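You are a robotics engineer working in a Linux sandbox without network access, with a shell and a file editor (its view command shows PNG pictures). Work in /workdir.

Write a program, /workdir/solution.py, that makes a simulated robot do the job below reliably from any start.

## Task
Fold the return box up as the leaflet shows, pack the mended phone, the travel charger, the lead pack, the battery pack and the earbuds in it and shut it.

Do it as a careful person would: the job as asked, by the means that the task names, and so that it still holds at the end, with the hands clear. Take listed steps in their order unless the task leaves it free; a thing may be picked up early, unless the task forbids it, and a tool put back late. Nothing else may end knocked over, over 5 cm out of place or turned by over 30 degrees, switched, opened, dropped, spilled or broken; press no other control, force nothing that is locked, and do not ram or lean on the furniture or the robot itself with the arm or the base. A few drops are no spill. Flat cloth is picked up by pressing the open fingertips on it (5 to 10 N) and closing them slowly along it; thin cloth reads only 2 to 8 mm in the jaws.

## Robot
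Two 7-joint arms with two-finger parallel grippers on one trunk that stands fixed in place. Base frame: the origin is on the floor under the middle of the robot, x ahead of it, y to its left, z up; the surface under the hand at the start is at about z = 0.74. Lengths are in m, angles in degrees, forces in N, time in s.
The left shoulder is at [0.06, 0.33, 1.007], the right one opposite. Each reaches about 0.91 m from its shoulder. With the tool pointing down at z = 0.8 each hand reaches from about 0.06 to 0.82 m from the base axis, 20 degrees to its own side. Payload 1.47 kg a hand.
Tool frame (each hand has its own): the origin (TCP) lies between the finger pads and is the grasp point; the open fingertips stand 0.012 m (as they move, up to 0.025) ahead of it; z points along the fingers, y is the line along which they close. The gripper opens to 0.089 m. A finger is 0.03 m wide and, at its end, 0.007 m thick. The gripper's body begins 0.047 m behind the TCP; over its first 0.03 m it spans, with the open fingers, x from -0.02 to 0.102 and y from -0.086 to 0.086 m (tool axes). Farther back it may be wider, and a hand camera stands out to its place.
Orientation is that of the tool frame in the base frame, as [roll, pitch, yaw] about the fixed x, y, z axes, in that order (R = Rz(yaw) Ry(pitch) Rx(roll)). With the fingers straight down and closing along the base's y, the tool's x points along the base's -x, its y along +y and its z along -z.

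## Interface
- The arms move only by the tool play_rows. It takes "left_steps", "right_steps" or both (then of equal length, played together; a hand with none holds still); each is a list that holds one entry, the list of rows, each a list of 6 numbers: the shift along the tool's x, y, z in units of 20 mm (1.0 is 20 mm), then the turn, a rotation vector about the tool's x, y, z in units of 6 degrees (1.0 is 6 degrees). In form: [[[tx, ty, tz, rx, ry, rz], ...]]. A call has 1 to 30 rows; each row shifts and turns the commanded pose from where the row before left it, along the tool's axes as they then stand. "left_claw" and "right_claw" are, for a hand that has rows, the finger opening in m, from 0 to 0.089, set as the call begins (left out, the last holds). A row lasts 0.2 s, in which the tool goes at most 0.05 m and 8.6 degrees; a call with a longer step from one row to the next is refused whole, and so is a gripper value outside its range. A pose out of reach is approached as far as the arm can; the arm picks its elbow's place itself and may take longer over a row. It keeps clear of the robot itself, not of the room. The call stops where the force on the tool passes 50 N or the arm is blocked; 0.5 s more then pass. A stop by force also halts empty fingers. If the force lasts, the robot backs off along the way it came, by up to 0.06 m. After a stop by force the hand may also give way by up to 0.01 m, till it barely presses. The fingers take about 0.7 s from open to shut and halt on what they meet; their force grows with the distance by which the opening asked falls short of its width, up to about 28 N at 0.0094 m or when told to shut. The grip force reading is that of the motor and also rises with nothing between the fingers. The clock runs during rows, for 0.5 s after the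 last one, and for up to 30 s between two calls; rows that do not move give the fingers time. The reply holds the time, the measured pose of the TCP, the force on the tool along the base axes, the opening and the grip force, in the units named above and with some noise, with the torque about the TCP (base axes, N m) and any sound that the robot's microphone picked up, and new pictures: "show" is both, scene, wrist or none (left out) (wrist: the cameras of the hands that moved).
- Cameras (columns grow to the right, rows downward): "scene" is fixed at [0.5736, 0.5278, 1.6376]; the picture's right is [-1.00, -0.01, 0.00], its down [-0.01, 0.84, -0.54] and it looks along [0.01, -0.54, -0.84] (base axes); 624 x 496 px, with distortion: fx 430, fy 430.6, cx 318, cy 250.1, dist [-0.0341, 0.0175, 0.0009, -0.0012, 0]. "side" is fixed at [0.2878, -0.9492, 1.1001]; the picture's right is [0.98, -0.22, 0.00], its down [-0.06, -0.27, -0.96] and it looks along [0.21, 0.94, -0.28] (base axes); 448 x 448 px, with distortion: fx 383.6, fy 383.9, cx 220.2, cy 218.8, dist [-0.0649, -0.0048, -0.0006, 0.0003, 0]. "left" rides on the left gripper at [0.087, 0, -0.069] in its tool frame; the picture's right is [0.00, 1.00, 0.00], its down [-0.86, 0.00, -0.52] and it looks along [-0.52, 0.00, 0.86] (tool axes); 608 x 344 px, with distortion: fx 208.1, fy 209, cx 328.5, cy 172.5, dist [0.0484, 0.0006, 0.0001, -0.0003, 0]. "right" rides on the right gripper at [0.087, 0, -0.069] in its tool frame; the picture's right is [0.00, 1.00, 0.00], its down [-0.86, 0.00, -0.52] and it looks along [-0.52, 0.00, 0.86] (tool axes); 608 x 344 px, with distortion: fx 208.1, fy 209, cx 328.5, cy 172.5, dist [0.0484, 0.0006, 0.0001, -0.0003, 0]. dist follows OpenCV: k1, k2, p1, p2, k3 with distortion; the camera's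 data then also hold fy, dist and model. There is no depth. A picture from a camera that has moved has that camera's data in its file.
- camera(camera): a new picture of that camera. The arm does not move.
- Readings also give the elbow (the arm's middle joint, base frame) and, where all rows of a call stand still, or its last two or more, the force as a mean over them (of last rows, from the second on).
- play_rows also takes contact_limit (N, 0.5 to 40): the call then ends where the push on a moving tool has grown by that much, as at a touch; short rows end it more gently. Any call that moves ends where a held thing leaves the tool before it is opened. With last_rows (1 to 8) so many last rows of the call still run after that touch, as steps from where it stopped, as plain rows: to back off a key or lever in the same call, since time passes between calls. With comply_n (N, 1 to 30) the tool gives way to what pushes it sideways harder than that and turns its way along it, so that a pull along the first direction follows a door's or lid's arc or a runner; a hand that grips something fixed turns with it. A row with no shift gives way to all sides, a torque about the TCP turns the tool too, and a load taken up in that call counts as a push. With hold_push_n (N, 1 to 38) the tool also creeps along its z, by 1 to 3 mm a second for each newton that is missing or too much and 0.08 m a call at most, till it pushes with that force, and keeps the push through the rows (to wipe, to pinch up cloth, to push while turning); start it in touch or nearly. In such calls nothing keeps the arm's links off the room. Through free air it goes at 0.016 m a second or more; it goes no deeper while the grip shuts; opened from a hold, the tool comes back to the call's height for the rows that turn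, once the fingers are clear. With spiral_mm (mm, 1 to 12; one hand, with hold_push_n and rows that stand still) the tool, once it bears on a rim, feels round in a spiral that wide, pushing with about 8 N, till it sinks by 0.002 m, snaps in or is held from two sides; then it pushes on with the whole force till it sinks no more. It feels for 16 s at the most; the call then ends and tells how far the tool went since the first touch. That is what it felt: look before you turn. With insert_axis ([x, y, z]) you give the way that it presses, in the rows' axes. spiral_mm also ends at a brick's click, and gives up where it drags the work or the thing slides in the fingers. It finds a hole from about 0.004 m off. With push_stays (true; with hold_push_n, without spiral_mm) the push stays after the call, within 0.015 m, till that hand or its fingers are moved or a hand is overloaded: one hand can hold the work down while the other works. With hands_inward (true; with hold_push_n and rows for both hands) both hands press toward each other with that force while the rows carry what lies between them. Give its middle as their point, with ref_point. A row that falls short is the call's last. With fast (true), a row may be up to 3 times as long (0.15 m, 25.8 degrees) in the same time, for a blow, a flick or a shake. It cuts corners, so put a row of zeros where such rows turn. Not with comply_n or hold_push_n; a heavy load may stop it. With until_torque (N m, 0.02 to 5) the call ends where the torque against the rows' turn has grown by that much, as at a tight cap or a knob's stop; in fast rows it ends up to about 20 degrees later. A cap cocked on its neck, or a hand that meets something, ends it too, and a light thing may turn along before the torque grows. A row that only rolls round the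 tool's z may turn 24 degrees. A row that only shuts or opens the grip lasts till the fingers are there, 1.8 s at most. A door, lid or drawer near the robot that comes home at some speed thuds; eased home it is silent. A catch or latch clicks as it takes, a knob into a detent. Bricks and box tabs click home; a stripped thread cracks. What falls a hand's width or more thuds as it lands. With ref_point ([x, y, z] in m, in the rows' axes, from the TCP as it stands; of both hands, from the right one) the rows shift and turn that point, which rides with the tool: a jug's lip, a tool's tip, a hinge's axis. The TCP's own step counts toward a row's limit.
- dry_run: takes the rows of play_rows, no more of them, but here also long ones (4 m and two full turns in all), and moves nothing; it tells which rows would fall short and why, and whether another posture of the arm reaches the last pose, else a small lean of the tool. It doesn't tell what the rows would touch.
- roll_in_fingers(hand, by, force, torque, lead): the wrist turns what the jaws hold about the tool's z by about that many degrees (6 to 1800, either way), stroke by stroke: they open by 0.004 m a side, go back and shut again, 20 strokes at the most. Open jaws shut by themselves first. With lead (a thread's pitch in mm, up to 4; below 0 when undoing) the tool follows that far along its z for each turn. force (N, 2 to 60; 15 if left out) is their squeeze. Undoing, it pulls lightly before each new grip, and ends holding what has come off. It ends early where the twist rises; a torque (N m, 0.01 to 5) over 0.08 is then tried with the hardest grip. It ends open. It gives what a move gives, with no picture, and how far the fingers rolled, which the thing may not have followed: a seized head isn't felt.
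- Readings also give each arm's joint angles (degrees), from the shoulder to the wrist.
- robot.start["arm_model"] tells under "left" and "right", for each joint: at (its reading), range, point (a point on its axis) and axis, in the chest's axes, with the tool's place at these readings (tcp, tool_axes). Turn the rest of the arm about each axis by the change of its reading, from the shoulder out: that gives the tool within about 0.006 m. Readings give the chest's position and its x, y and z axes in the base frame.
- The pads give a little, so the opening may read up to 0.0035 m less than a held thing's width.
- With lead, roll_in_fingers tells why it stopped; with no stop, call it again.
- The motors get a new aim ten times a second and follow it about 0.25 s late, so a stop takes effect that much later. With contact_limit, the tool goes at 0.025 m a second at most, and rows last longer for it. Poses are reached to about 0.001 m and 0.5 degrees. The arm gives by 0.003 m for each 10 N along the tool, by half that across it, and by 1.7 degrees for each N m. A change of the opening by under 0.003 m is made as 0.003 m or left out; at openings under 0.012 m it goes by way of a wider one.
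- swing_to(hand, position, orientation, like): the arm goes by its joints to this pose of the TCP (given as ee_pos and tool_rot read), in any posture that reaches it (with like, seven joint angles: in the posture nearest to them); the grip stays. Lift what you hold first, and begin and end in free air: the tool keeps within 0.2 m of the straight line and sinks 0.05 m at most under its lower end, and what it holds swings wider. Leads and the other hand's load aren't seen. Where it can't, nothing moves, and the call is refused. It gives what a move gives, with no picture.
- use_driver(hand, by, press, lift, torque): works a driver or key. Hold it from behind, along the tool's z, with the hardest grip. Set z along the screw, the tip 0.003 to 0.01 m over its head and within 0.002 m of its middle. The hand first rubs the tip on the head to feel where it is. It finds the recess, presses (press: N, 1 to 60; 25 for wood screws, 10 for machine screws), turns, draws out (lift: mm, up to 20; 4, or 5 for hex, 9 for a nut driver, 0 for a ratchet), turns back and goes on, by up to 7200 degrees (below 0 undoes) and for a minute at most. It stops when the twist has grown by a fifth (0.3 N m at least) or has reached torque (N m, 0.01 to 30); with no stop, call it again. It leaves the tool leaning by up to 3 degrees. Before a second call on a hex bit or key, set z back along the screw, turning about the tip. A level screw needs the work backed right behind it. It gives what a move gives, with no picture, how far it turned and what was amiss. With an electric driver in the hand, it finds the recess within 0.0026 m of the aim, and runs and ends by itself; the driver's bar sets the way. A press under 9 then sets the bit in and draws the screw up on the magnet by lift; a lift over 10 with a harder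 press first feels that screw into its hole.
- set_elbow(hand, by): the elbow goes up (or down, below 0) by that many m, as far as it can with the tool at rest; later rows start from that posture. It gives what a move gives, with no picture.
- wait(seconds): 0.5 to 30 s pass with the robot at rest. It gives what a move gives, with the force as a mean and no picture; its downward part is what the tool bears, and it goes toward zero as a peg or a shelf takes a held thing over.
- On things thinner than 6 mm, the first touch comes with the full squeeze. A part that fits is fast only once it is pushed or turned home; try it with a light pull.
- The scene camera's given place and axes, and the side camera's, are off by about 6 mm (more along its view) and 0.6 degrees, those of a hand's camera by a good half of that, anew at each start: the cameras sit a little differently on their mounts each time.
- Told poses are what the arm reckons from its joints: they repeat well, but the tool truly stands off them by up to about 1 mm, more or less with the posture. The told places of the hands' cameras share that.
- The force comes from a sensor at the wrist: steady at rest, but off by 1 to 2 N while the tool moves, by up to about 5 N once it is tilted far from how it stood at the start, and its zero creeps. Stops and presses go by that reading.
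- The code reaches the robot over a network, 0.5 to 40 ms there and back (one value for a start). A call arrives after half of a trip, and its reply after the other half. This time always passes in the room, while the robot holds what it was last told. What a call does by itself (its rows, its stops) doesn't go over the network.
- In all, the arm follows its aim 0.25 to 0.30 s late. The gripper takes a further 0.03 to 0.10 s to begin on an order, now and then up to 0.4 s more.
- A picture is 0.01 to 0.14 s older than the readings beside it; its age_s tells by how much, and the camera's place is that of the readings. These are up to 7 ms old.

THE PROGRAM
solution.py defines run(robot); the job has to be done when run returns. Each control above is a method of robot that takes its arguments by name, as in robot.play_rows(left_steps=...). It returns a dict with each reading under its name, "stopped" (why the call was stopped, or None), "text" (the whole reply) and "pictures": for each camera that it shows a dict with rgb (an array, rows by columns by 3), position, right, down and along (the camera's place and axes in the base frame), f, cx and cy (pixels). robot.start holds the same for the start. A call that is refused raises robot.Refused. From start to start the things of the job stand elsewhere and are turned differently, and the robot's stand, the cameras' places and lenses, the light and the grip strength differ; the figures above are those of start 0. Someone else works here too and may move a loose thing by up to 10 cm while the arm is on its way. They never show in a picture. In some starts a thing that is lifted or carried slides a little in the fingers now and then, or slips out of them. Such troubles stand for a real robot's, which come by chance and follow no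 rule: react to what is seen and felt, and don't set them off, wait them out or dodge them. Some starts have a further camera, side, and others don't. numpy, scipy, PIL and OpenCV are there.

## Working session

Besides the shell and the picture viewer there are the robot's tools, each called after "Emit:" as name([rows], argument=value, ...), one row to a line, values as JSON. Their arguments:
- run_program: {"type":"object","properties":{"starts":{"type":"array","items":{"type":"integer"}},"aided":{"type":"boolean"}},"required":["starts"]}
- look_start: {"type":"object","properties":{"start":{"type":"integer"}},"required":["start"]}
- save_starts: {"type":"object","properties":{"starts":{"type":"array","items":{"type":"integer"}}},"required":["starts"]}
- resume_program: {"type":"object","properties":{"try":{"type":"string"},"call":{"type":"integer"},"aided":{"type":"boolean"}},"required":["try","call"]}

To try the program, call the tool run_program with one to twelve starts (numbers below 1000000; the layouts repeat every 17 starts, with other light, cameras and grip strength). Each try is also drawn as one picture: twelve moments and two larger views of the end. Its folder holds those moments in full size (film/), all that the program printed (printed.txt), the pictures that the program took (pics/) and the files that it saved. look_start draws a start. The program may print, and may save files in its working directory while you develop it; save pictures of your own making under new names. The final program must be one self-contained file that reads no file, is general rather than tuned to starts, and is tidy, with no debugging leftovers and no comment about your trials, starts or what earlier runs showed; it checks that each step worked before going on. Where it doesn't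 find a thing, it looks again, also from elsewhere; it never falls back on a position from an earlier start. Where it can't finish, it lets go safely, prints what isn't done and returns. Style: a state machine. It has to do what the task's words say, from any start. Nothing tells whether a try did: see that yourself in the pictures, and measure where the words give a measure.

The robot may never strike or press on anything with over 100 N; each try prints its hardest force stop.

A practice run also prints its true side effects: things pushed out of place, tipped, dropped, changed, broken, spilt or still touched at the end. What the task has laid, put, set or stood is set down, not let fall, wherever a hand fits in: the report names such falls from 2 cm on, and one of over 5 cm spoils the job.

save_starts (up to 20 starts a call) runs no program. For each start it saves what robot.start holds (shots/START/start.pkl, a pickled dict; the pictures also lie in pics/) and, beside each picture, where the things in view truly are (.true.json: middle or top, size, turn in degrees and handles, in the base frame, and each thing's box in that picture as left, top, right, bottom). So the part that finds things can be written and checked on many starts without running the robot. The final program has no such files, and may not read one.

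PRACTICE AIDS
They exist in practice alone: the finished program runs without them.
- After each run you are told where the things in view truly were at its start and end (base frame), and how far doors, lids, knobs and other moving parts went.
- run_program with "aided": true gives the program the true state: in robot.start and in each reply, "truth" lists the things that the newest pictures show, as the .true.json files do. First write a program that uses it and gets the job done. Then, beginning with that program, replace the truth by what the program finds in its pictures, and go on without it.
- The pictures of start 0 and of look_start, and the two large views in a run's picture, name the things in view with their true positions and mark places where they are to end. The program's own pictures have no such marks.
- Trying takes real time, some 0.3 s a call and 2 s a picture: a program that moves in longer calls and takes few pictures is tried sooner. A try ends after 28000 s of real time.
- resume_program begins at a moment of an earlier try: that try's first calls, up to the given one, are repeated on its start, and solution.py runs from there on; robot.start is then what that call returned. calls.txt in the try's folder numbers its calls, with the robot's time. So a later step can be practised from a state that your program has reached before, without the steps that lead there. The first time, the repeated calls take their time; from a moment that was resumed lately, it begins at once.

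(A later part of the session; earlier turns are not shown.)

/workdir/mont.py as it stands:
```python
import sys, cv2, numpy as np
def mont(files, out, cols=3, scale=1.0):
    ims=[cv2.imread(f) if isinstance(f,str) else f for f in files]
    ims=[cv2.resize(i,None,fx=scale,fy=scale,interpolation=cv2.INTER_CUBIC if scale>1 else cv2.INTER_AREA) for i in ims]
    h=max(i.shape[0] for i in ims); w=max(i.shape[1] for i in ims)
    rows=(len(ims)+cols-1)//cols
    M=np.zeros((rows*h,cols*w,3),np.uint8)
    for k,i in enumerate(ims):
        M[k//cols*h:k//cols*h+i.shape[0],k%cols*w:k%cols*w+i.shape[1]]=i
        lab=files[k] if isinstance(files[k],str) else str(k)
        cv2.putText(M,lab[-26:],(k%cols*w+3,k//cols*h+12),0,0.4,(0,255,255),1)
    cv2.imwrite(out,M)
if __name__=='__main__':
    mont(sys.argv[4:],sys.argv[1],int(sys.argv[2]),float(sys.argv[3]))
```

View /workdir/v/a.png

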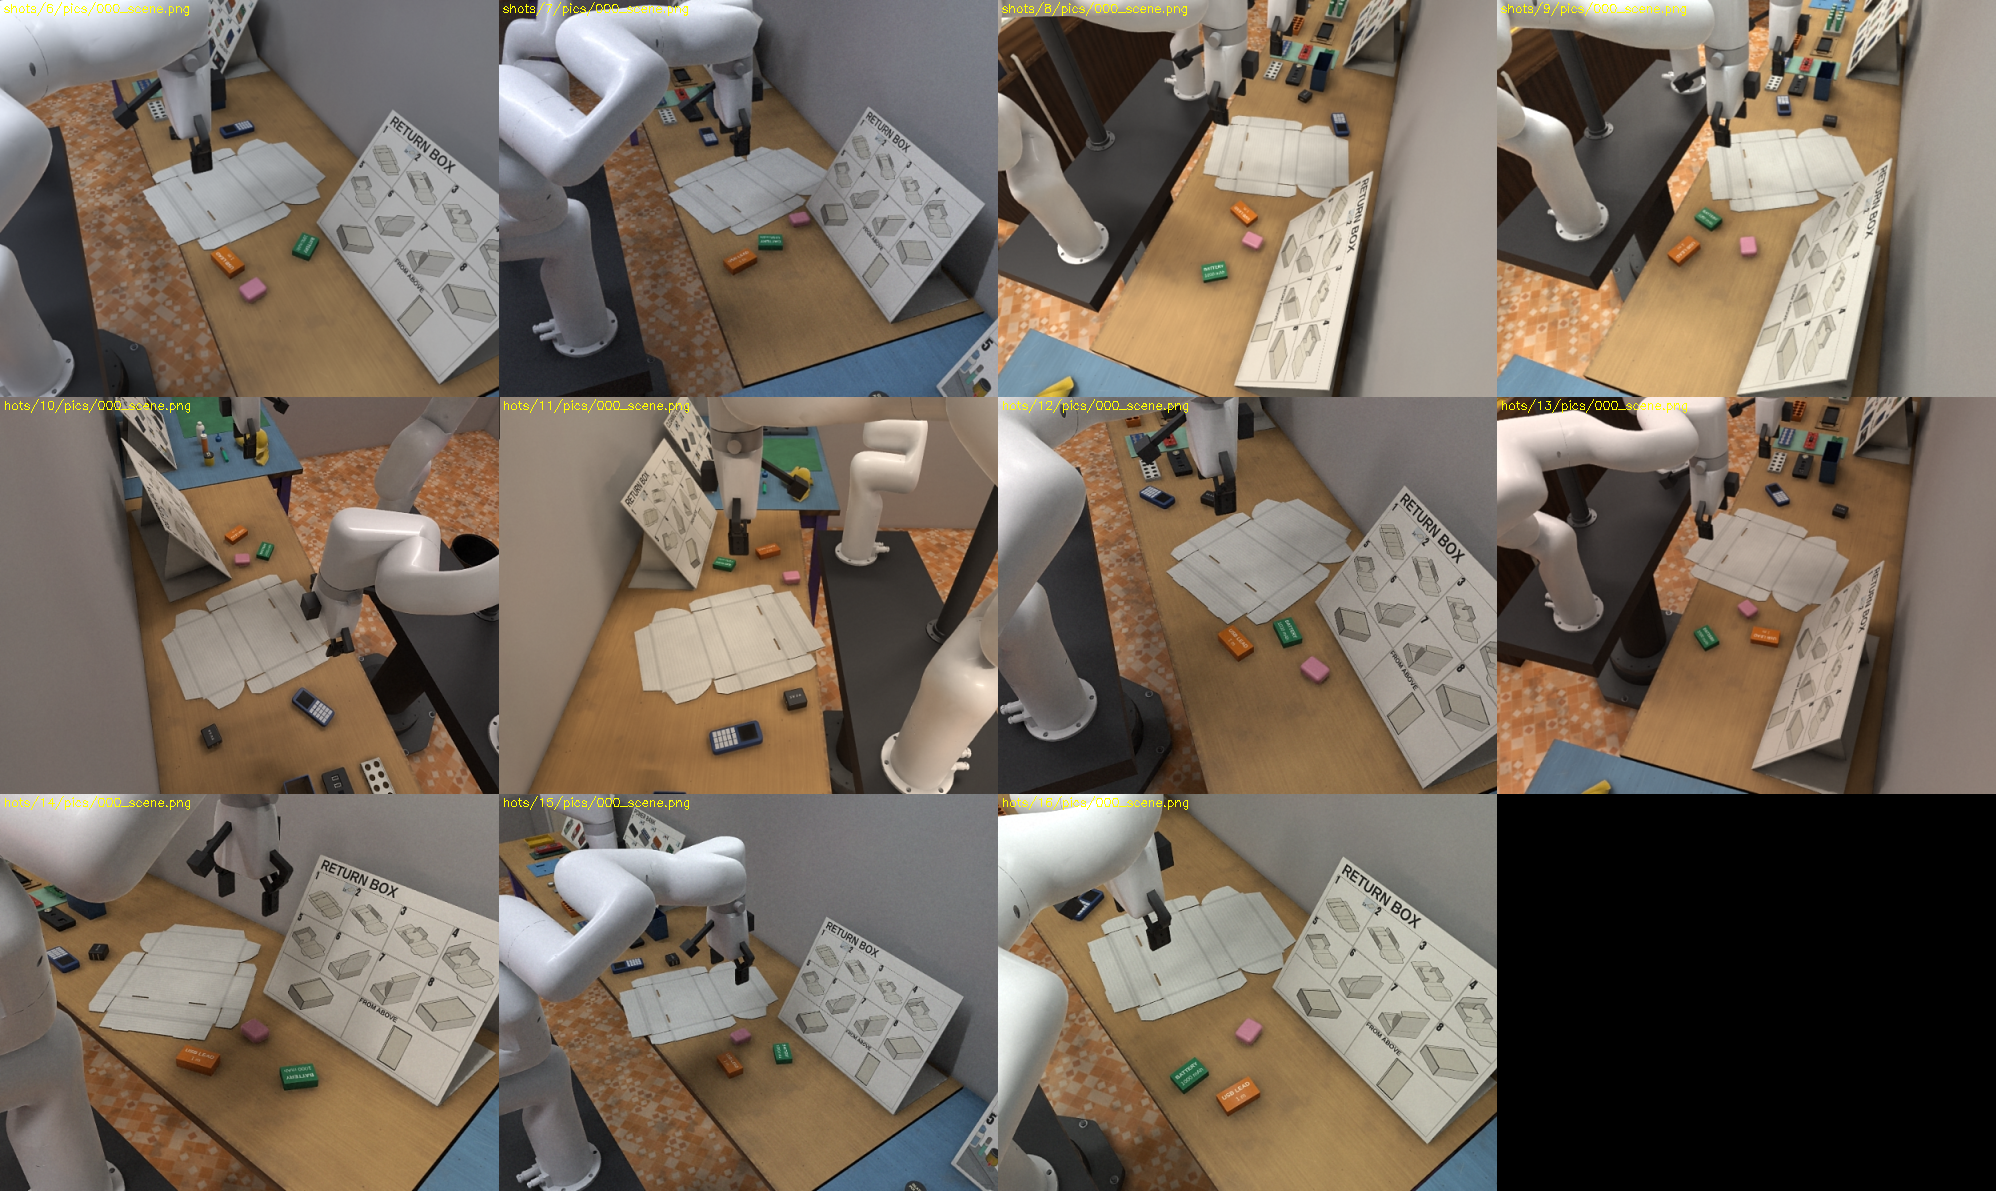

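View /workdir/v/b.png

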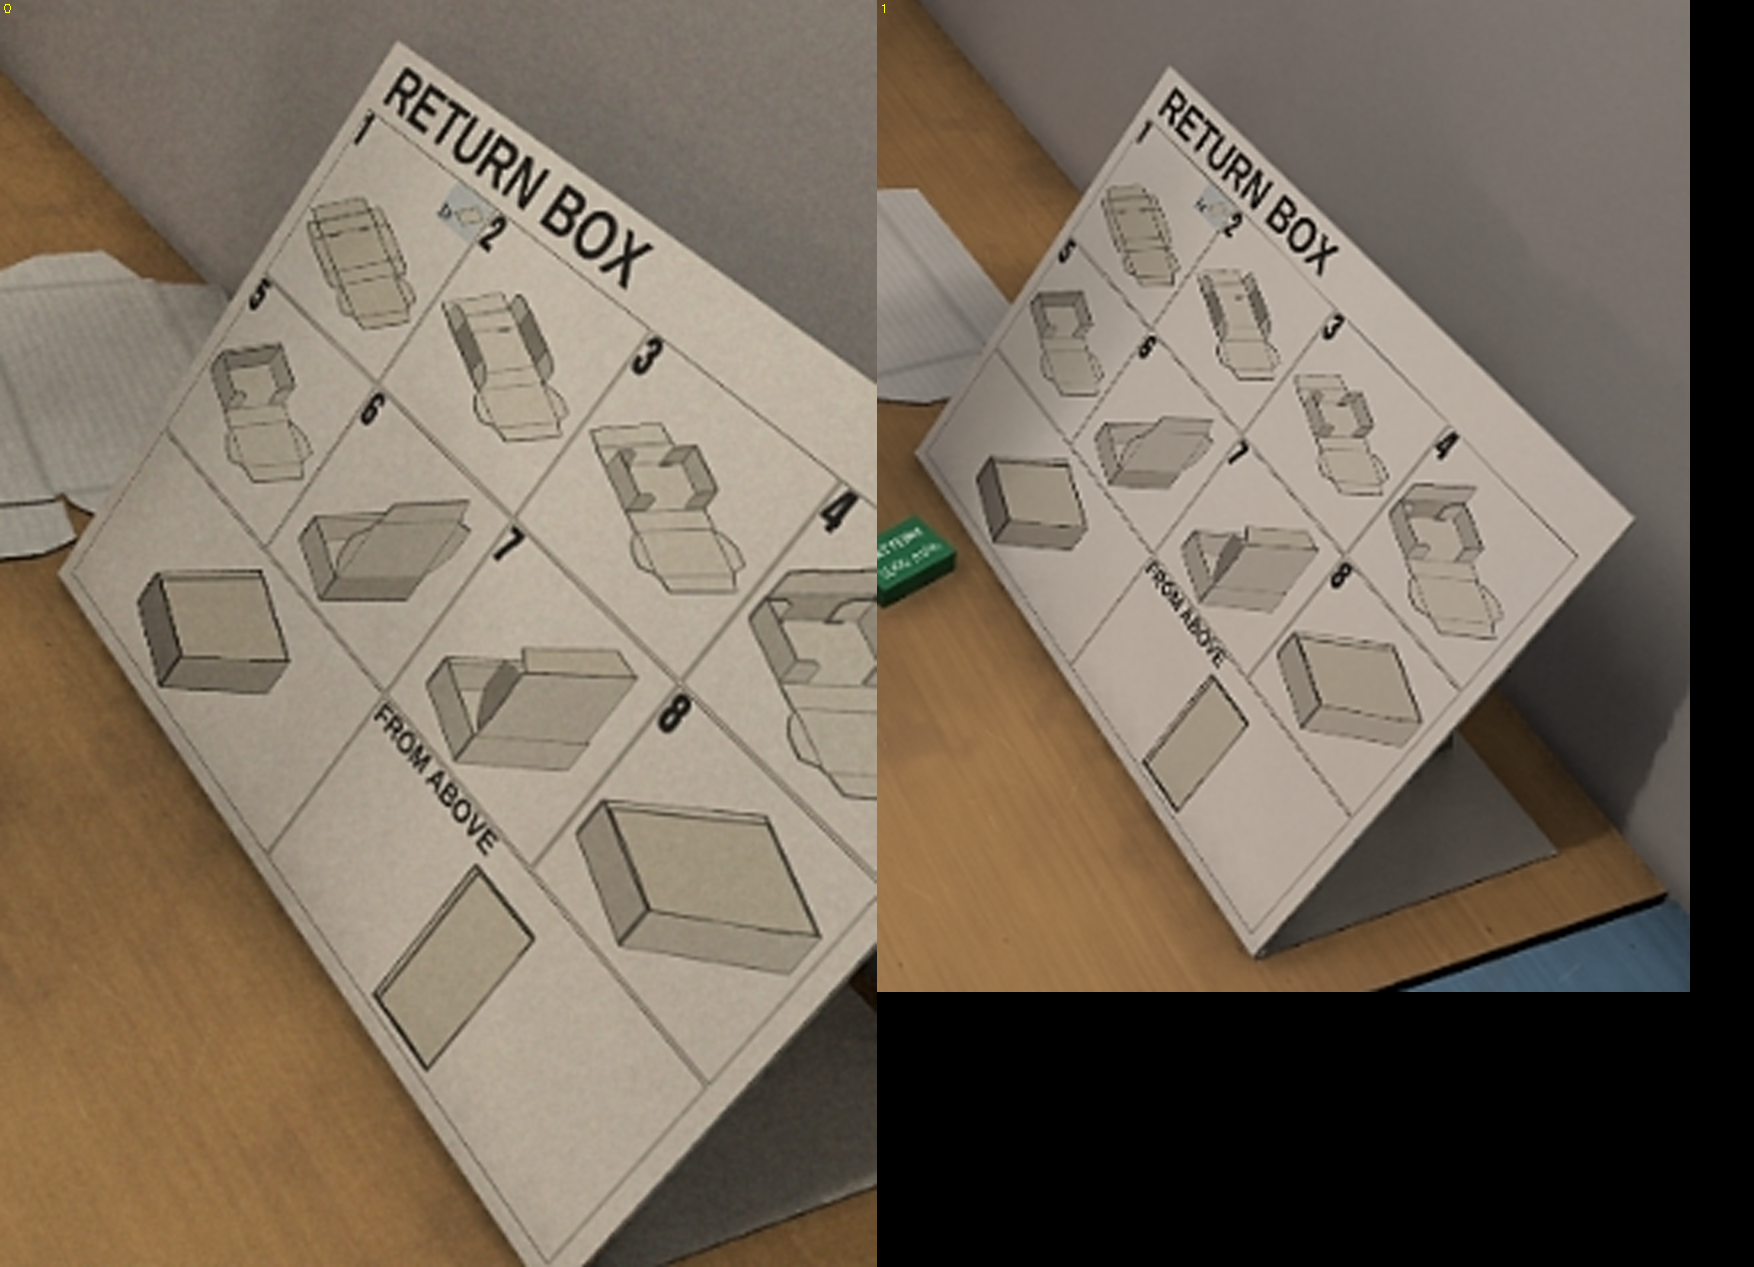

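```bash
cd /workdir; python3 - <<'E'
import json,glob,numpy as np,collections
D=collections.defaultdict(list)
for s in range(17):
    seen={}
    for f in glob.glob(f'shots/{s}/pics/*.true.json'):
        for t in json.load(open(f))['things']: seen[t['name']]=t
    b=seen['return box']; 
    ax=None
    a=np.radians(b['yaw']+90)
    R=np.array([[np.cos(a),-np.sin(a),0],[np.sin(a),np.cos(a),0],[0,0,1]])
    c=np.array(b['centre']); c[2]=0.74
    for n,t in seen.items():
        if 'pivot' in t:
            D[n].append(np.r_[R.T@(t['centre']-c),R.T@(t['pivot']-c),R.T@t['axis'],R.T@(t['handles'][0]-c) if 'handles' in t else [0,0,0],t['now'],t['shut_open']])
        elif n=='return box inside': D[n].append(R.T@(t['top']-c))
        else: D[n].append(np.r_[R.T@(t['centre']-c),(t['yaw']-b['yaw']-90)%180])
np.set_printoptions(precision=4,suppress=True,linewidth=200)
for n,v in D.items():
    v=np.array(v); print(n,len(v)); print('   ',v.mean(0)); print('   ',v.std(0))
    if v.shape[1]==4: print(v.min(0),v.max(0))
E
```

```text
return box 17
    [ 0.     0.     0.001 90.   ]
    [0. 0. 0. 0.]
[ 0.     0.     0.001 90.   ] [ 0.     0.     0.001 90.   ]
mended phone 17
    [ 0.02    0.2545  0.008  89.4118]
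    [ 0.1134  0.0513  0.     59.9157]
[-0.2104  0.155   0.008  10.    ] [  0.2349   0.3797   0.008  176.    ]
return box inside 17
    [ 0.0017 -0.      0.003 ]
    [0.0005 0.0004 0.    ]
travel charger 17
    [  0.1008   0.2367   0.011  100.1176]
    [ 0.0946  0.0315  0.     49.3974]
[-0.0916  0.1673  0.011   6.    ] [  0.2493   0.2857   0.011  179.    ]
lead pack 17
    [-0.0987 -0.2454  0.01   81.5882]
    [ 0.1096  0.0773  0.     53.2111]
[-0.2563 -0.3814  0.01    5.    ] [  0.1638  -0.0712   0.01   179.    ]
battery pack 17
    [-0.0487 -0.2629  0.008  84.2941]
    [ 0.1161  0.0587  0.     51.2442]
[-0.2437 -0.4093  0.008  15.    ] [  0.1759  -0.1681   0.008  170.    ]
earbuds 17
    [ -0.0138  -0.2496   0.011  103.0588]
    [ 0.0946  0.0516  0.     53.6267]
[-0.1829 -0.3196  0.011   5.    ] [  0.1275  -0.1472   0.011  169.    ]
return box left side 17
    [ 0.      0.1352  0.001   0.      0.1116  0.001   0.9994  0.      0.      0.      0.      0.      0.     90.      0.    ]
    [0.0008 0.0004 0.     0.0007 0.0004 0.     0.0025 0.0062 0.     0.     0.     0.     0.     0.     0.    ]
return box left front ear 16
    [-0.0874  0.135   0.001  -0.0582  0.1358  0.001   0.0003  0.9996  0.     -0.1101  0.1254  0.001   0.     90.      0.    ]
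    [0.0007 0.0006 0.     0.0009 0.0004 0.     0.0063 0.0025 0.     0.0008 0.0006 0.     0.     0.     0.    ]
return box inner wall 11
    [-0.1388  0.0001  0.001  -0.1154  0.      0.001   0.0003  0.9992  0.     -0.1538 -0.0001  0.001   0.     90.      0.    ]
    [0.0005 0.0007 0.     0.0005 0.0006 0.     0.006  0.0023 0.     0.0003 0.0007 0.     0.     0.     0.    ]
return box left back ear 16
    [ 0.0848  0.1349  0.001   0.0582  0.1358  0.001   0.0005 -0.9993  0.      0.1048  0.1255  0.001   0.     90.      0.    ]
    [0.0009 0.0006 0.     0.0008 0.0006 0.     0.0061 0.0025 0.     0.0006 0.0006 0.     0.     0.     0.    ]
return box wall top 12
    [-0.1121  0.      0.001  -0.1085 -0.0001  0.001  -0.0001  0.9996  0.      0.      0.      0.      0.     90.      0.    ]
    [0.0005 0.0006 0.     0.0005 0.0006 0.     0.0059 0.0025 0.     0.     0.     0.     0.     0.     0.    ]
return box right front ear 15
    [-0.0873 -0.1349  0.001  -0.0582 -0.1356  0.001   0.0006  0.9997  0.     -0.1102 -0.1306  0.001   0.     90.      0.    ]
    [0.0009 0.0005 0.     0.0007 0.0005 0.     0.0061 0.0025 0.     0.0008 0.0006 0.     0.     0.     0.    ]
return box front wall 14
    [-0.0851  0.      0.001  -0.0615 -0.      0.001   0.0003  0.9992  0.      0.      0.      0.      0.     90.      0.    ]
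    [0.0005 0.0007 0.     0.0004 0.0005 0.     0.0065 0.0023 0.     0.     0.     0.     0.     0.     0.    ]
return box left lid wing 12
    [ 0.1676  0.1247  0.001   0.1652  0.1075  0.001   0.9993  0.002   0.      0.1787  0.1383  0.001   0.     90.      0.    ]
    [0.0005 0.0009 0.     0.0005 0.0009 0.     0.0027 0.0061 0.     0.0008 0.001  0.     0.     0.     0.    ]
return box right side 15
    [ 0.0001 -0.1351  0.001  -0.     -0.1114  0.001  -0.9993  0.0001  0.      0.      0.      0.      0.     90.      0.    ]
    [0.0008 0.0003 0.     0.0007 0.0004 0.     0.0025 0.0066 0.     0.     0.     0.     0.     0.     0.    ]
return box right back ear 5
    [ 0.0845 -0.1356  0.001   0.0578 -0.1362  0.001  -0.0041 -0.9993  0.      0.1044 -0.1315  0.001   0.     90.      0.    ]
    [0.0002 0.0002 0.     0.0004 0.0002 0.     0.0033 0.0018 0.     0.0003 0.0003 0.     0.     0.     0.    ]
return box back wall 10
    [ 0.0851  0.      0.001   0.0615  0.0001  0.001   0.0009 -0.9999  0.      0.      0.      0.      0.     90.      0.    ]
    [0.0005 0.0006 0.     0.0005 0.0005 0.     0.0066 0.0028 0.     0.     0.     0.     0.     0.     0.    ]
return box lid 4
    [ 0.165   0.0001  0.001   0.1087  0.0004  0.001   0.0025 -0.9981  0.      0.      0.      0.      0.     90.      0.    ]
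    [0.0001 0.0008 0.     0.0004 0.0008 0.     0.0055 0.0015 0.     0.     0.     0.     0.     0.     0.    ]
return box lid flap 1
    [ 0.2404  0.0008  0.001   0.2214  0.001   0.001   0.006  -0.9962  0.      0.2521  0.001   0.001   0.     90.      0.    ]
    [0. 0. 0. 0. 0. 0. 0. 0. 0. 0. 0. 0. 0. 0. 0.]
power bank sleeve 1
    [ 0.239   0.4423  0.041  71.    ]
    [0. 0. 0. 0.]
[ 0.239   0.4423  0.041  71.    ] [ 0.239   0.4423  0.041  71.    ]
return box leaflet 3
    [ 0.0473 -0.4145  0.133  69.6667]
    [ 0.064   0.0107  0.     14.8174]
[-0.0428 -0.4289  0.133  53.    ] [ 0.0998 -0.4035  0.133  89.    ]
return box right lid wing 1
    [ 0.1675 -0.1262  0.001   0.1651 -0.1083  0.001  -1.0017  0.0079  0.      0.1782 -0.1401  0.001   0.     90.      0.    ]
    [0. 0. 0. 0. 0. 0. 0. 0. 0. 0. 0. 0. 0. 0. 0.]
```

```bash
cd /workdir; mkdir -p exp; cat > lib.py <<'E'
import numpy as np, cv2, json, pickle
from scipy.spatial.transform import Rotation as Rot
np.set_printoptions(precision=4, suppress=True, linewidth=200)
HANDS=('left','right')
def unit(v):
    v=np.asarray(v,float); return v/np.linalg.norm(v)
def T(p,R=None):
    M=np.eye(4); M[:3,3]=p
    if R is not None: M[:3,:3]=R
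    return M
def rot(axis,deg): return Rot.from_rotvec(unit(axis)*np.radians(deg)).as_matrix()
def frame(z,x):
    z=unit(z); x=unit(np.asarray(x,float)-z*np.dot(x,z)); return np.c_[x,np.cross(z,x),z]
DOWN=frame([0,0,-1],[-1,0,0])
def interp(A,B,s):
    r=Rot.from_matrix(A[:3,:3].T@B[:3,:3]).as_rotvec()
    return T(A[:3,3]+(B[:3,3]-A[:3,3])*s, A[:3,:3]@Rot.from_rotvec(r*s).as_matrix())
def dist(A,B):
    return np.linalg.norm(A[:3,3]-B[:3,3]), np.degrees(Rot.from_matrix(A[:3,:3].T@B[:3,:3]).magnitude())
def row(A,B):
    D=np.linalg.inv(A)@B
    return [float(x) for x in np.r_[D[:3,3]/0.02, np.degrees(Rot.from_matrix(D[:3,:3]).as_rotvec())/6]]
class Bot:
    def __init__(s,robot):
        s.r=robot; s.last=robot.start; s.truth={}; s.n=0
        s.note(robot.start)
        s.cmd={h:s.pose(h) for h in HANDS}
    def note(s,o):
        s.last={**s.last,**o}
        tr=o.get('truth')
        if tr:
            if isinstance(tr,dict): tr=tr.get('things',tr)
            for t in tr: s.truth[t['name']]=t
    def pose(s,h):
        return T(s.last[h+'_ee_pos'],Rot.from_euler('xyz',s.last[h+'_tool_rot'],degrees=True).as_matrix())
    def force(s,h): return np.array(s.last[h+'_force'])
    def move(s,left=None,right=None,v=0.04,w=8.0,lc=None,rc=None,hold=0,log=True,**kw):
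        way={h:(p if isinstance(p,list) else [p]) for h,p in (('left',left),('right',right)) if p is not None}
        for h,c in (('left',lc),('right',rc)):
            if c is not None and h not in way: way[h]=[s.cmd[h]]
        n=max(len(p) for p in way.values())
        for h in way: way[h]=[s.cmd[h]]+way[h]+[way[h][-1]]*(n-len(way[h]))
        path={h:[s.cmd[h]] for h in way}
        for i in range(n):
            k=1
            for h in way:
                d,a=dist(way[h][i],way[h][i+1]); k=max(k,int(np.ceil(d/v-1e-6)),int(np.ceil(a/w-1e-6)))
            for h in way: path[h]+=[interp(way[h][i],way[h][i+1],(j+1)/k) for j in range(k)]
        for h in way: path[h]+=[path[h][-1]]*hold
        N=len(path[h])-1
        show=kw.pop('show',None)
        for a in range(0,N,30):
            b=min(N,a+30); args=dict(kw)
            for h in way: args[h+'_steps']=[[row(path[h][i],path[h][i+1]) for i in range(a,b)]]
            if lc is not None: args['left_claw']=lc
            if rc is not None: args['right_claw']=rc
            if show and b==N: args['show']=show
            o=s.r.play_rows(**args); s.note(o); s.n+=1
            for h in way: s.cmd[h]=path[h][b]
            if o['stopped'] or 'hold_push_n' in kw or 'comply_n' in kw:
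                for h in way: s.cmd[h]=s.pose(h)
            if o['stopped']: break
        if log: s.log(way,o)
        return o
    def log(s,hs,o):
        msg=f"#{s.n} t={o['clock']:.1f}"
        for h in hs:
            d,a=dist(s.cmd[h],s.pose(h))
            msg+=f" {h[0]}: p={s.pose(h)[:3,3]} err={d*1000:.1f}mm,{a:.1f}d F={s.force(h)} w={s.last[h+'_width']} g={s.last[h+'_grasp_force']}"
        if o['stopped']: msg+=' STOP '+str(o['stopped'])
        extra=[l for l in o['text'].split('\n') if not l.startswith(('clock','left_','right_','chest'))]
        print(msg,*extra)
    def cam(s,c):
        o=s.r.camera(camera=c); s.note(o); s.n+=1
        return o['pictures'][c]
    def boxframe(s):
        b=s.truth['return box']; c=np.array(b['centre']); c[2]=0.74
        return T(c,rot([0,0,1],b['yaw']+90))
    def angles(s):
        return {n[11:]:t['now'] for n,t in s.truth.items() if 'now' in t}
E
cat > mk.sh <<'E'
#!/bin/bash
cd /workdir; cat lib.py "$@" > solution.py; python3 -m py_compile solution.py
E
chmod +x mk.sh
cat > exp/e1.py <<'E'
def run(robot):
    b=Bot(robot)
    print(type(robot.start['truth']), str(robot.start['truth'])[:500])
    print([x for x in dir(robot) if not x.startswith('_')])
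    B=b.boxframe()
    def look(p,yaw=0):
        # camera straight down from p (box frame)
        R=B[:3,:3]@rot([0,0,1],yaw)@DOWN@rot([0,1,0],31.1)
        c=(B@np.r_[p,1])[:3]
        return T(c-R@[0.087,0,-0.069],R)
    b.move(left=T([0.35,0.35,1.05],DOWN),right=T([0.35,-0.35,1.05],DOWN))
    b.cam('scene')
    for p in ([0.04,0,0.30],[-0.09,0.08,0.16],[0.02,0.08,0.16],[0.16,0.08,0.16]):
        o=b.move(left=look(p),show='wrist')
    print(o['text'])
    b.move(left=T([0.35,0.35,1.05],DOWN))
    for p in ([-0.09,-0.08,0.16],[0.02,-0.08,0.16],[0.14,-0.06,0.16]):
        o=b.move(right=look(p),show='wrist')
    b.move(right=T([0.45,-0.3,1.05],DOWN))
    # leaflet
    for y in (-0.33,-0.43,-0.53):
        R=DOWN@rot([0,1,0],-25)
        b.move(right=T([0.56,y,0.93],R),show='wrist')
    b.move(right=T([0.45,-0.3,1.05],DOWN))
    # look at one another
    Rr=frame([0,0.85,-0.52],[0,0.52,0.85])
    b.move(left=T([0.45,0.05,0.95],DOWN@rot([0,0,1],90)),right=T([0.45,-0.3,1.05],DOWN))
    b.cam('side')
    b.move(lc=0.0,hold=4)
    b.cam('side')
    print(b.angles())
E
./mk.sh exp/e1.py
```

```text
(no output)
```

Emit:
run_program(starts=[3], aided=true)

```text
start 3: the program ran to its end; ended at 36 s after 19 calls; force stops 0; side effects: none; picture: runs/002_start3/film.png
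truly, at the start (base frame, m): return box middle [0.49, 0.008, 0.741], turned -93.0 degrees; mended phone middle [0.486, 0.217, 0.748], turned 61.0 degrees; return box inside top [0.491, 0.008, 0.743], turned -93.0 degrees; travel charger middle [0.617, 0.27, 0.751], turned -141.0 degrees; lead pack middle [0.46, -0.296, 0.75], turned -52.0 degrees; battery pack middle [0.602, -0.211, 0.748], turned 92.0 degrees; earbuds middle [0.601, -0.31, 0.751], turned -92.0 degrees; return box left front ear middle [0.41, 0.148, 0.741], turned to -0.0 degrees (shut 90.0, open 0.0); return box left side middle [0.498, 0.143, 0.741], turned to 0.0 degrees (shut 90.0, open 0.0); return box front wall middle [0.405, 0.013, 0.741], turned to -0.0 degrees (shut 90.0, open 0.0); return box right front ear middle [0.395, -0.122, 0.741], turned to -0.0 degrees (shut 90.0, open 0.0); return box wall top middle [0.378, 0.014, 0.741], turned to -0.0 degrees (shut 90.0, open 0.0); return box right side middle [0.482, -0.127, 0.741], turned to 0.0 degrees (shut 90.0, open 0.0); return box left back ear middle [0.582, 0.138, 0.741], turned to 0.0 degrees (shut 90.0, open 0.0); return box inner wall middle [0.351, 0.016, 0.741], turned to -0.0 degrees (shut 90.0, open 0.0); return box back wall middle [0.575, 0.003, 0.741], turned to -0.0 degrees (shut 90.0, open 0.0)
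truly, at the end (base frame, m): return box middle [0.49, 0.008, 0.741], turned -93.0 degrees; mended phone middle [0.486, 0.217, 0.748], turned 61.0 degrees; return box inside top [0.491, 0.008, 0.743], turned -93.0 degrees; travel charger middle [0.617, 0.27, 0.751], turned -141.0 degrees; lead pack middle [0.46, -0.296, 0.75], turned -52.0 degrees; battery pack middle [0.602, -0.211, 0.748], turned 92.0 degrees; earbuds middle [0.601, -0.31, 0.751], turned -92.0 degrees; return box inner wall middle [0.351, 0.016, 0.741], turned to -0.0 degrees (shut 90.0, open 0.0); return box wall top middle [0.378, 0.014, 0.741], turned to -0.0 degrees (shut 90.0, open 0.0); return box front wall middle [0.405, 0.013, 0.741], turned to -0.0 degrees (shut 90.0, open 0.0); return box left front ear middle [0.41, 0.148, 0.741], turned to -0.0 degrees (shut 90.0, open 0.0); return box left side middle [0.498, 0.143, 0.741], turned to 0.0 degrees (shut 90.0, open 0.0); return box right front ear middle [0.395, -0.122, 0.741], turned to -0.0 degrees (shut 90.0, open 0.0); return box back wall middle [0.575, 0.003, 0.741], turned to -0.0 degrees (shut 90.0, open 0.0); return box left back ear middle [0.582, 0.138, 0.741], turned to 0.0 degrees (shut 90.0, open 0.0); return box right side middle [0.482, -0.127, 0.741], turned to 0.0 degrees (shut 90.0, open 0.0)
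truly, parts that move: return box left front ear turns from 90 (shut) to 0 (open) degrees: -0 at the start, -0 to -0 on the way, -0 at the end; return box left side turns from 90 (shut) to 0 (open) degrees: 0 at the start, 0 to 0 on the way, 0 at the end; return box front wall turns from 90 (shut) to 0 (open) degrees: -0 at the start, -0 to -0 on the way, -0 at the end; return box right front ear turns from 90 (shut) to 0 (open) degrees: -0 at the start, -0 to -0 on the way, -0 at the end; return box wall top turns from 90 (shut) to 0 (open) degrees: -0 at the start, -0 to -0 on the way, -0 at the end; return box right side turns from 90 (shut) to 0 (open) degrees: 0 at the start, 0 to 0 on the way, 0 at the end; return box left back ear turns from 90 (shut) to 0 (open) degrees: 0 at the start, 0 to 0 on the way, 0 at the end; return box inner wall turns from 90 (shut) to 0 (open) degrees: -0 at the start, -0 to -0 on the way, -0 at the end
3, -33.1, 95.5, -146.0]
right_elbow: [-0.015, -0.544, 1.1988]
left joints allow a turn about the tool's z of: [10.0, -340.0]
chest position: [-0.0001, -0.0001, 1.007]
chest axes: [[1.0, 0.0, 0.0], [0.0, 1.0, 0.0], [0.0, 0.0, 1.0]]
#7 t=14.4 l: p=[0.2631 0.374  1.0474] err=90.2mm,1.8d F=[ 0.1  0.  -0.1] w=0.0888 g=0.0 left joints allow a turn about the tool's z of: [100.0, -360.0]
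#8 t=17.0 r: p=[ 0.4342 -0.0688  0.7954] err=0.9mm,0.4d F=[ 0.   0.3 -0.1] w=0.0888 g=0.0 right joints allow a turn about the tool's z of: [310.0, -70.0]
#9 t=18.2 r: p=[ 0.5439 -0.075   0.796 ] err=0.7mm,0.2d F=[0.  0.  0.2] w=0.0888 g=0.1 right joints allow a turn about the tool's z of: [310.0, -50.0]
#10 t=19.3 r: p=[ 0.5813 -0.0711  0.7954] err=84.7mm,0.2d F=[ 0.1 -0.1 -0.1] w=0.0888 g=0.0 right hand out of reach, approached as far as the arm can: row 2 (row 2: joint 1 at its end (1 is at the shoulder); short by 0.024 m and 0.0 degrees) right joints allow a turn about the tool's z of: [300.0, -40.0]
#11 t=22.9 r: p=[ 0.3661 -0.3094  1.05  ] err=84.4mm,0.2d F=[ 0.1  0.1 -0.2] w=0.0888 g=0.1 right joints allow a turn about the tool's z of: [360.0, -80.0]
#12 t=24.5 r: p=[ 0.4757 -0.3388  0.9301] err=84.8mm,0.3d F=[ 0.1 -0.1  0.1] w=0.0888 g=0.0 right joints allow a turn about the tool's z of: [300.0, -40.0]
#13 t=25.6 r: p=[ 0.476  -0.4398  0.9298] err=84.6mm,0.1d F=[ 0.2 -0.2 -0.4] w=0.0888 g=0.1 right joints allow a turn about the tool's z of: [320.0, -30.0]
#14 t=26.8 r: p=[ 0.4763 -0.5393  0.9292] err=84.2mm,0.2d F=[ 0.1 -0.1 -0.3] w=0.0888 g=0.1 right joints allow a turn about the tool's z of: [330.0, -10.0]
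#15 t=29.0 r: p=[ 0.366  -0.3087  1.0497] err=84.4mm,0.3d F=[ 0.4  0.  -0.5] w=0.0888 g=0.1 right joints allow a turn about the tool's z of: [360.0, -80.0]
#16 t=32.8 l: p=[0.366  0.0754 0.9513] err=87.8mm,2.0d F=[ 0.   0.1 -0.1] w=0.0888 g=0.2 r: p=[ 0.3663 -0.3091  1.0493] err=84.2mm,0.2d F=[0.2 0.  0.1] w=0.0888 g=0.0 left joints allow a turn about the tool's z of: [0.0, -360.0] right joints allow a turn about the tool's z of: [360.0, -80.0]
#18 t=35.8 l: p=[0.3661 0.0743 0.9511] err=87.4mm,2.0d F=[ 0.1  0.1 -0.1] w=0.0 g=17.0 left joints allow a turn about the tool's z of: [0.0, -360.0]
{'left front ear': -0.0, 'left side': 0.0, 'front wall': -0.0, 'right front ear': -0.0, 'wall top': -0.0, 'right side': 0.0, 'left back ear': 0.0, 'inner wall': -0.0, 'back wall': -0.0, 'lid': -0.0, 'left lid wing': 0.0, 'right back ear': 0.0, 'lid flap': 0.0, 'right lid wing': 0.0}
```

```bash
cd /workdir; ls -R runs/002_start3 | head -70; cat runs/002_start3/calls.txt | cut -c1-200; head -40 runs/002_start3/printed.txt
```

```text
runs/002_start3:
calls.txt
film
film.png
pics
printed.txt
solution.py

runs/002_start3/film:
00_0s.png
01_2s.png
02_2s.png
03_7s.png
04_14s.png
05_14s.png
06_23s.png
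07_23s.png
08_29s.png
09_36s.png
10_36s.png
11_36s.png

runs/002_start3/pics:
000_left.json
000_left.png
000_right.json
000_right.png
000_scene.json
000_scene.png
000_side.json
000_side.png
002_scene.json
002_scene.png
003_left.json
003_left.png
004_left.json
004_left.png
006_left.json
006_left.png
007_left.json
007_left.png
010_right.json
010_right.png
011_right.json
011_right.png
012_right.json
012_right.png
015_right.json
015_right.png
016_right.json
016_right.png
017_right.json
017_right.png
021_side.json
021_side.png
024_side.json
024_side.png
1 2.1 s play_rows
2 2.2 s camera
3 5.3 s play_rows
4 7.3 s play_rows
5 8.5 s play_rows
6 10.1 s play_rows
7 14.4 s play_rows
8 17.0 s play_rows
9 18.2 s play_rows
10 19.3 s play_rows
11 22.9 s play_rows
12 24.5 s play_rows
13 25.6 s play_rows
14 26.8 s play_rows
15 29.0 s play_rows
16 32.8 s play_rows
17 32.8 s camera
18 35.8 s play_rows
19 35.8 s camera
<class 'list'> [{'name': 'return box', 'centre': [0.49, 0.008, 0.741], 'size': [0.223, 0.123, 0.003], 'yaw': -93.0, 'tilt': 0, 'foot_top_z': [0.74, 0.743]}, {'name': 'mended phone', 'centre': [0.486, 0.217, 0.748], 'size': [0.044, 0.098, 0.016], 'yaw': 61.0, 'tilt': 0, 'foot_top_z': [0.74, 0.756]}, {'name': 'return box inside', 'top': [0.491, 0.008, 0.743], 'size': [0.196, 0.086], 'yaw': -93.0}, {'name': 'travel charger', 'centre': [0.617, 0.27, 0.751], 'size': [0.042, 0.036, 0.023], 'yaw': -141.0, 'tilt': 0, 
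['Refused', 'start']
#1 t=2.1 l: p=[0.3498 0.3497 1.0502] err=0.4mm,0.1d F=[0.  0.1 0.1] w=0.0888 g=0.0 r: p=[ 0.3493 -0.3504  1.0501] err=0.8mm,0.1d F=[0.1 0.  0. ] w=0.0888 g=0.0 left joints allow a turn about the tool's z of: [80.0, -360.0] right joints allow a turn about the tool's z of: [360.0, -80.0]
#3 t=5.3 l: p=[0.5554 0.0245 0.9428] err=25.5mm,2.0d F=[-0.2  0.1  0.1] w=0.0888 g=0.0 left hand out of reach, approached as far as the arm can: row 11 (row 11: the arm is stretched; short by 0.026 m and 2.0 degrees) left joints allow a turn about the tool's z of: [20.0, -330.0]
#4 t=7.3 l: p=[0.434  0.1108 0.7992] err=22.4mm,2.1d F=[-0.6  0.4 -0.1] w=0.0888 g=0.0 left joints allow a turn about the tool's z of: [10.0, -360.0]
#5 t=8.5 l: p=[0.5438 0.1051 0.802 ] err=23.1mm,1.9d F=[ 0.1  0.3 -0.2] w=0.0888 g=0.0 left joints allow a turn about the tool's z of: [10.0, -360.0]
#6 t=10.1 l: p=[0.6143 0.1022 0.8043] err=82.7mm,1.9d F=[0.  0.  0.1] w=0.0888 g=0.1 left hand out of reach, approached as far as the arm can: row 3 (row 3: the arm is stretched; short by 0.035 m and 0.0 degrees) left joints allow a turn about the tool's z of: [10.0, -340.0]
clock: 10.1
left_ee_pos: [0.6143, 0.1022, 0.8043]
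left_tool_rot: [179.8, -29.2, 177.2]
left_force: [0.0, 0.0, 0.1]
left_wrist_torque: [-0.01, -0.02, 0.0]
left_width: 0.0888
left_grasp_force: 0.1
left_joint angles: [20.0, 74.6, -5.0, 24.8, 12.4, 109.0, -164.3]
left_elbow: [0.3401, 0.2329, 1.035]
left hand out of reach, approached as far as the arm can: row 3 (row 3: the arm is stretched; short by 0.035 m and 0.0 degrees)
right_ee_pos: [0.3496, -0.3503, 1.0501]
right_tool_rot: [-179.9, 0.0, -180.0]
right_force: [0.2, 0.1, 0.0]
right_wrist_torque: [-0.01, 0.01, 0.0]
right_width: 0.0888
right_grasp_force: 0.1
right_joint angles: [62.2, -57.2, -40.2, 133.3, -33.1, 95.5, -146.0]
right_elbow: [-0.015, -0.544, 1.1988]
left joints allow a turn about the tool's z of: [10.0, -340.0]
chest position: [-0.0001, -0.0001, 1.007]
chest axes: [[1.0, 0.0, 0.0], [0.0, 1.0, 0.0], [0.0, 0.0, 1.0]]
#7 t=14.4 l: p=[0.2631 0.374  1.0474] err=90.2mm,1.8d F=[ 0.1  0.  -0.1] w=0.0888 g=0.0 left joints allow a turn about the tool's z of: [100.0, -360.0]
#8 t=17.0 r: p=[ 0.4342 -0.0688  0.7954] err=0.9mm,0.4d F=[ 0.   0.3 -0.1] w=0.0888 g=0.0 right joints allow a turn about the tool's z of: [310.0, -70.0]
#9 t=18.2 r: p=[ 0.5439 -0.075   0.796 ] err=0.7mm,0.2d F=[0.  0.  0.2] w=0.0888 g=0.1 right joints allow a turn about the tool's z of: [310.0, -50.0]
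#10 t=19.3 r: p=[ 0.5813 -0.0711  0.7954] err=84.7mm,0.2d F=[ 0.1 -0.1 -0.1] w=0.0888 g=0.0 right hand out of reach, approached as far as the arm can: row 2 (row 2: joint 1 at its end (1 is at the shoulder); short by 0.024 m and 0.0 degrees) right joints allow a turn about the tool's z of: [300.0, -40.0]
#11 t=22.9 r: p=[ 0.3661 -0.3094  1.05  ] err=84.4mm,0.2d F=[ 0.1  0.1 -0.2] w=0.0888 g=0.1 right joints allow a turn about the tool's z of: [360.0, -80.0]
#12 t=24.5 r: p=[ 0.4757 -0.3388  0.9301] err=84.8mm,0.3d F=[ 0.1 -0.1  0.1] w=0.0888 g=0.0 right joints allow a turn about the tool's z of: [300.0, -40.0]
#13 t=25.6 r: p=[ 0.476  -0.4398  0.9298] err=84.6mm,0.1d F=[ 0.2 -0.2 -0.4] w=0.0888 g=0.1 right joints allow a turn about the tool's z of: [320.0, -30.0]
#14 t=26.8 r: p=[ 0.4763 -0.5393  0.9292] err=84.2mm,0.2d F=[ 0.1 -0.1 -0.3] w=0.0888 g=0.1 right joints allow a turn about the tool's z of: [330.0, -10.0]
#15 t=29.0 r: p=[ 0.366  -0.3087  1.0497] err=84.4mm,0.3d F=[ 0.4  0.  -0.5] w=0.0888 g=0.1 right joints allow a turn about the tool's z of: [360.0, -80.0]
#16 t=32.8 l: p=[0.366  0.0754 0.9513] err=87.8mm,2.0d F=[ 0.   0.1 -0.1] w=0.0888 g=0.2 r: p=[ 0.3663 -0.3091  1.0493] err=84.2mm,0.2d F=[0.2 0.  0.1] w=0.0888 g=0.0 left joints allow a turn about the tool's z of: [0.0, -360.0] right joints allow a turn about the tool's z of: [360.0, -80.0]
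#18 t=35.8 l: p=[0.3661 0.0743 0.9511] err=87.4mm,2.0d F=[ 0.1  0.1 -0.1] w=0.0 g=17.0 left joints allow a turn about the tool's z of: [0.0, -360.0]
{'left front ear': -0.0, 'left side': 0.0, 'front wall': -0.0, 'right front ear': -0.0, 'wall top': -0.0, 'right side': 0.0, 'left back ear': 0.0, 'inner wall': -0.0, 'back wall': -0.0, 'lid': -0.0, 'left lid wing': 0.0, 'right back ear': 0.0, 'lid flap': 0.0, 'right lid wing': 0.0}
```

```bash
cd /workdir; R=runs/002_start3/pics; python3 mont.py v/a.png 3 1.05 $R/003_left.png $R/004_left.png $R/006_left.png $R/007_left.png $R/010_right.png $R/011_right.png $R/015_right.png $R/016_right.png $R/017_right.png;  python3 mont.py v/b.png 2 2 $R/021_side.png $R/024_side.png
```

```text
(no output)
```

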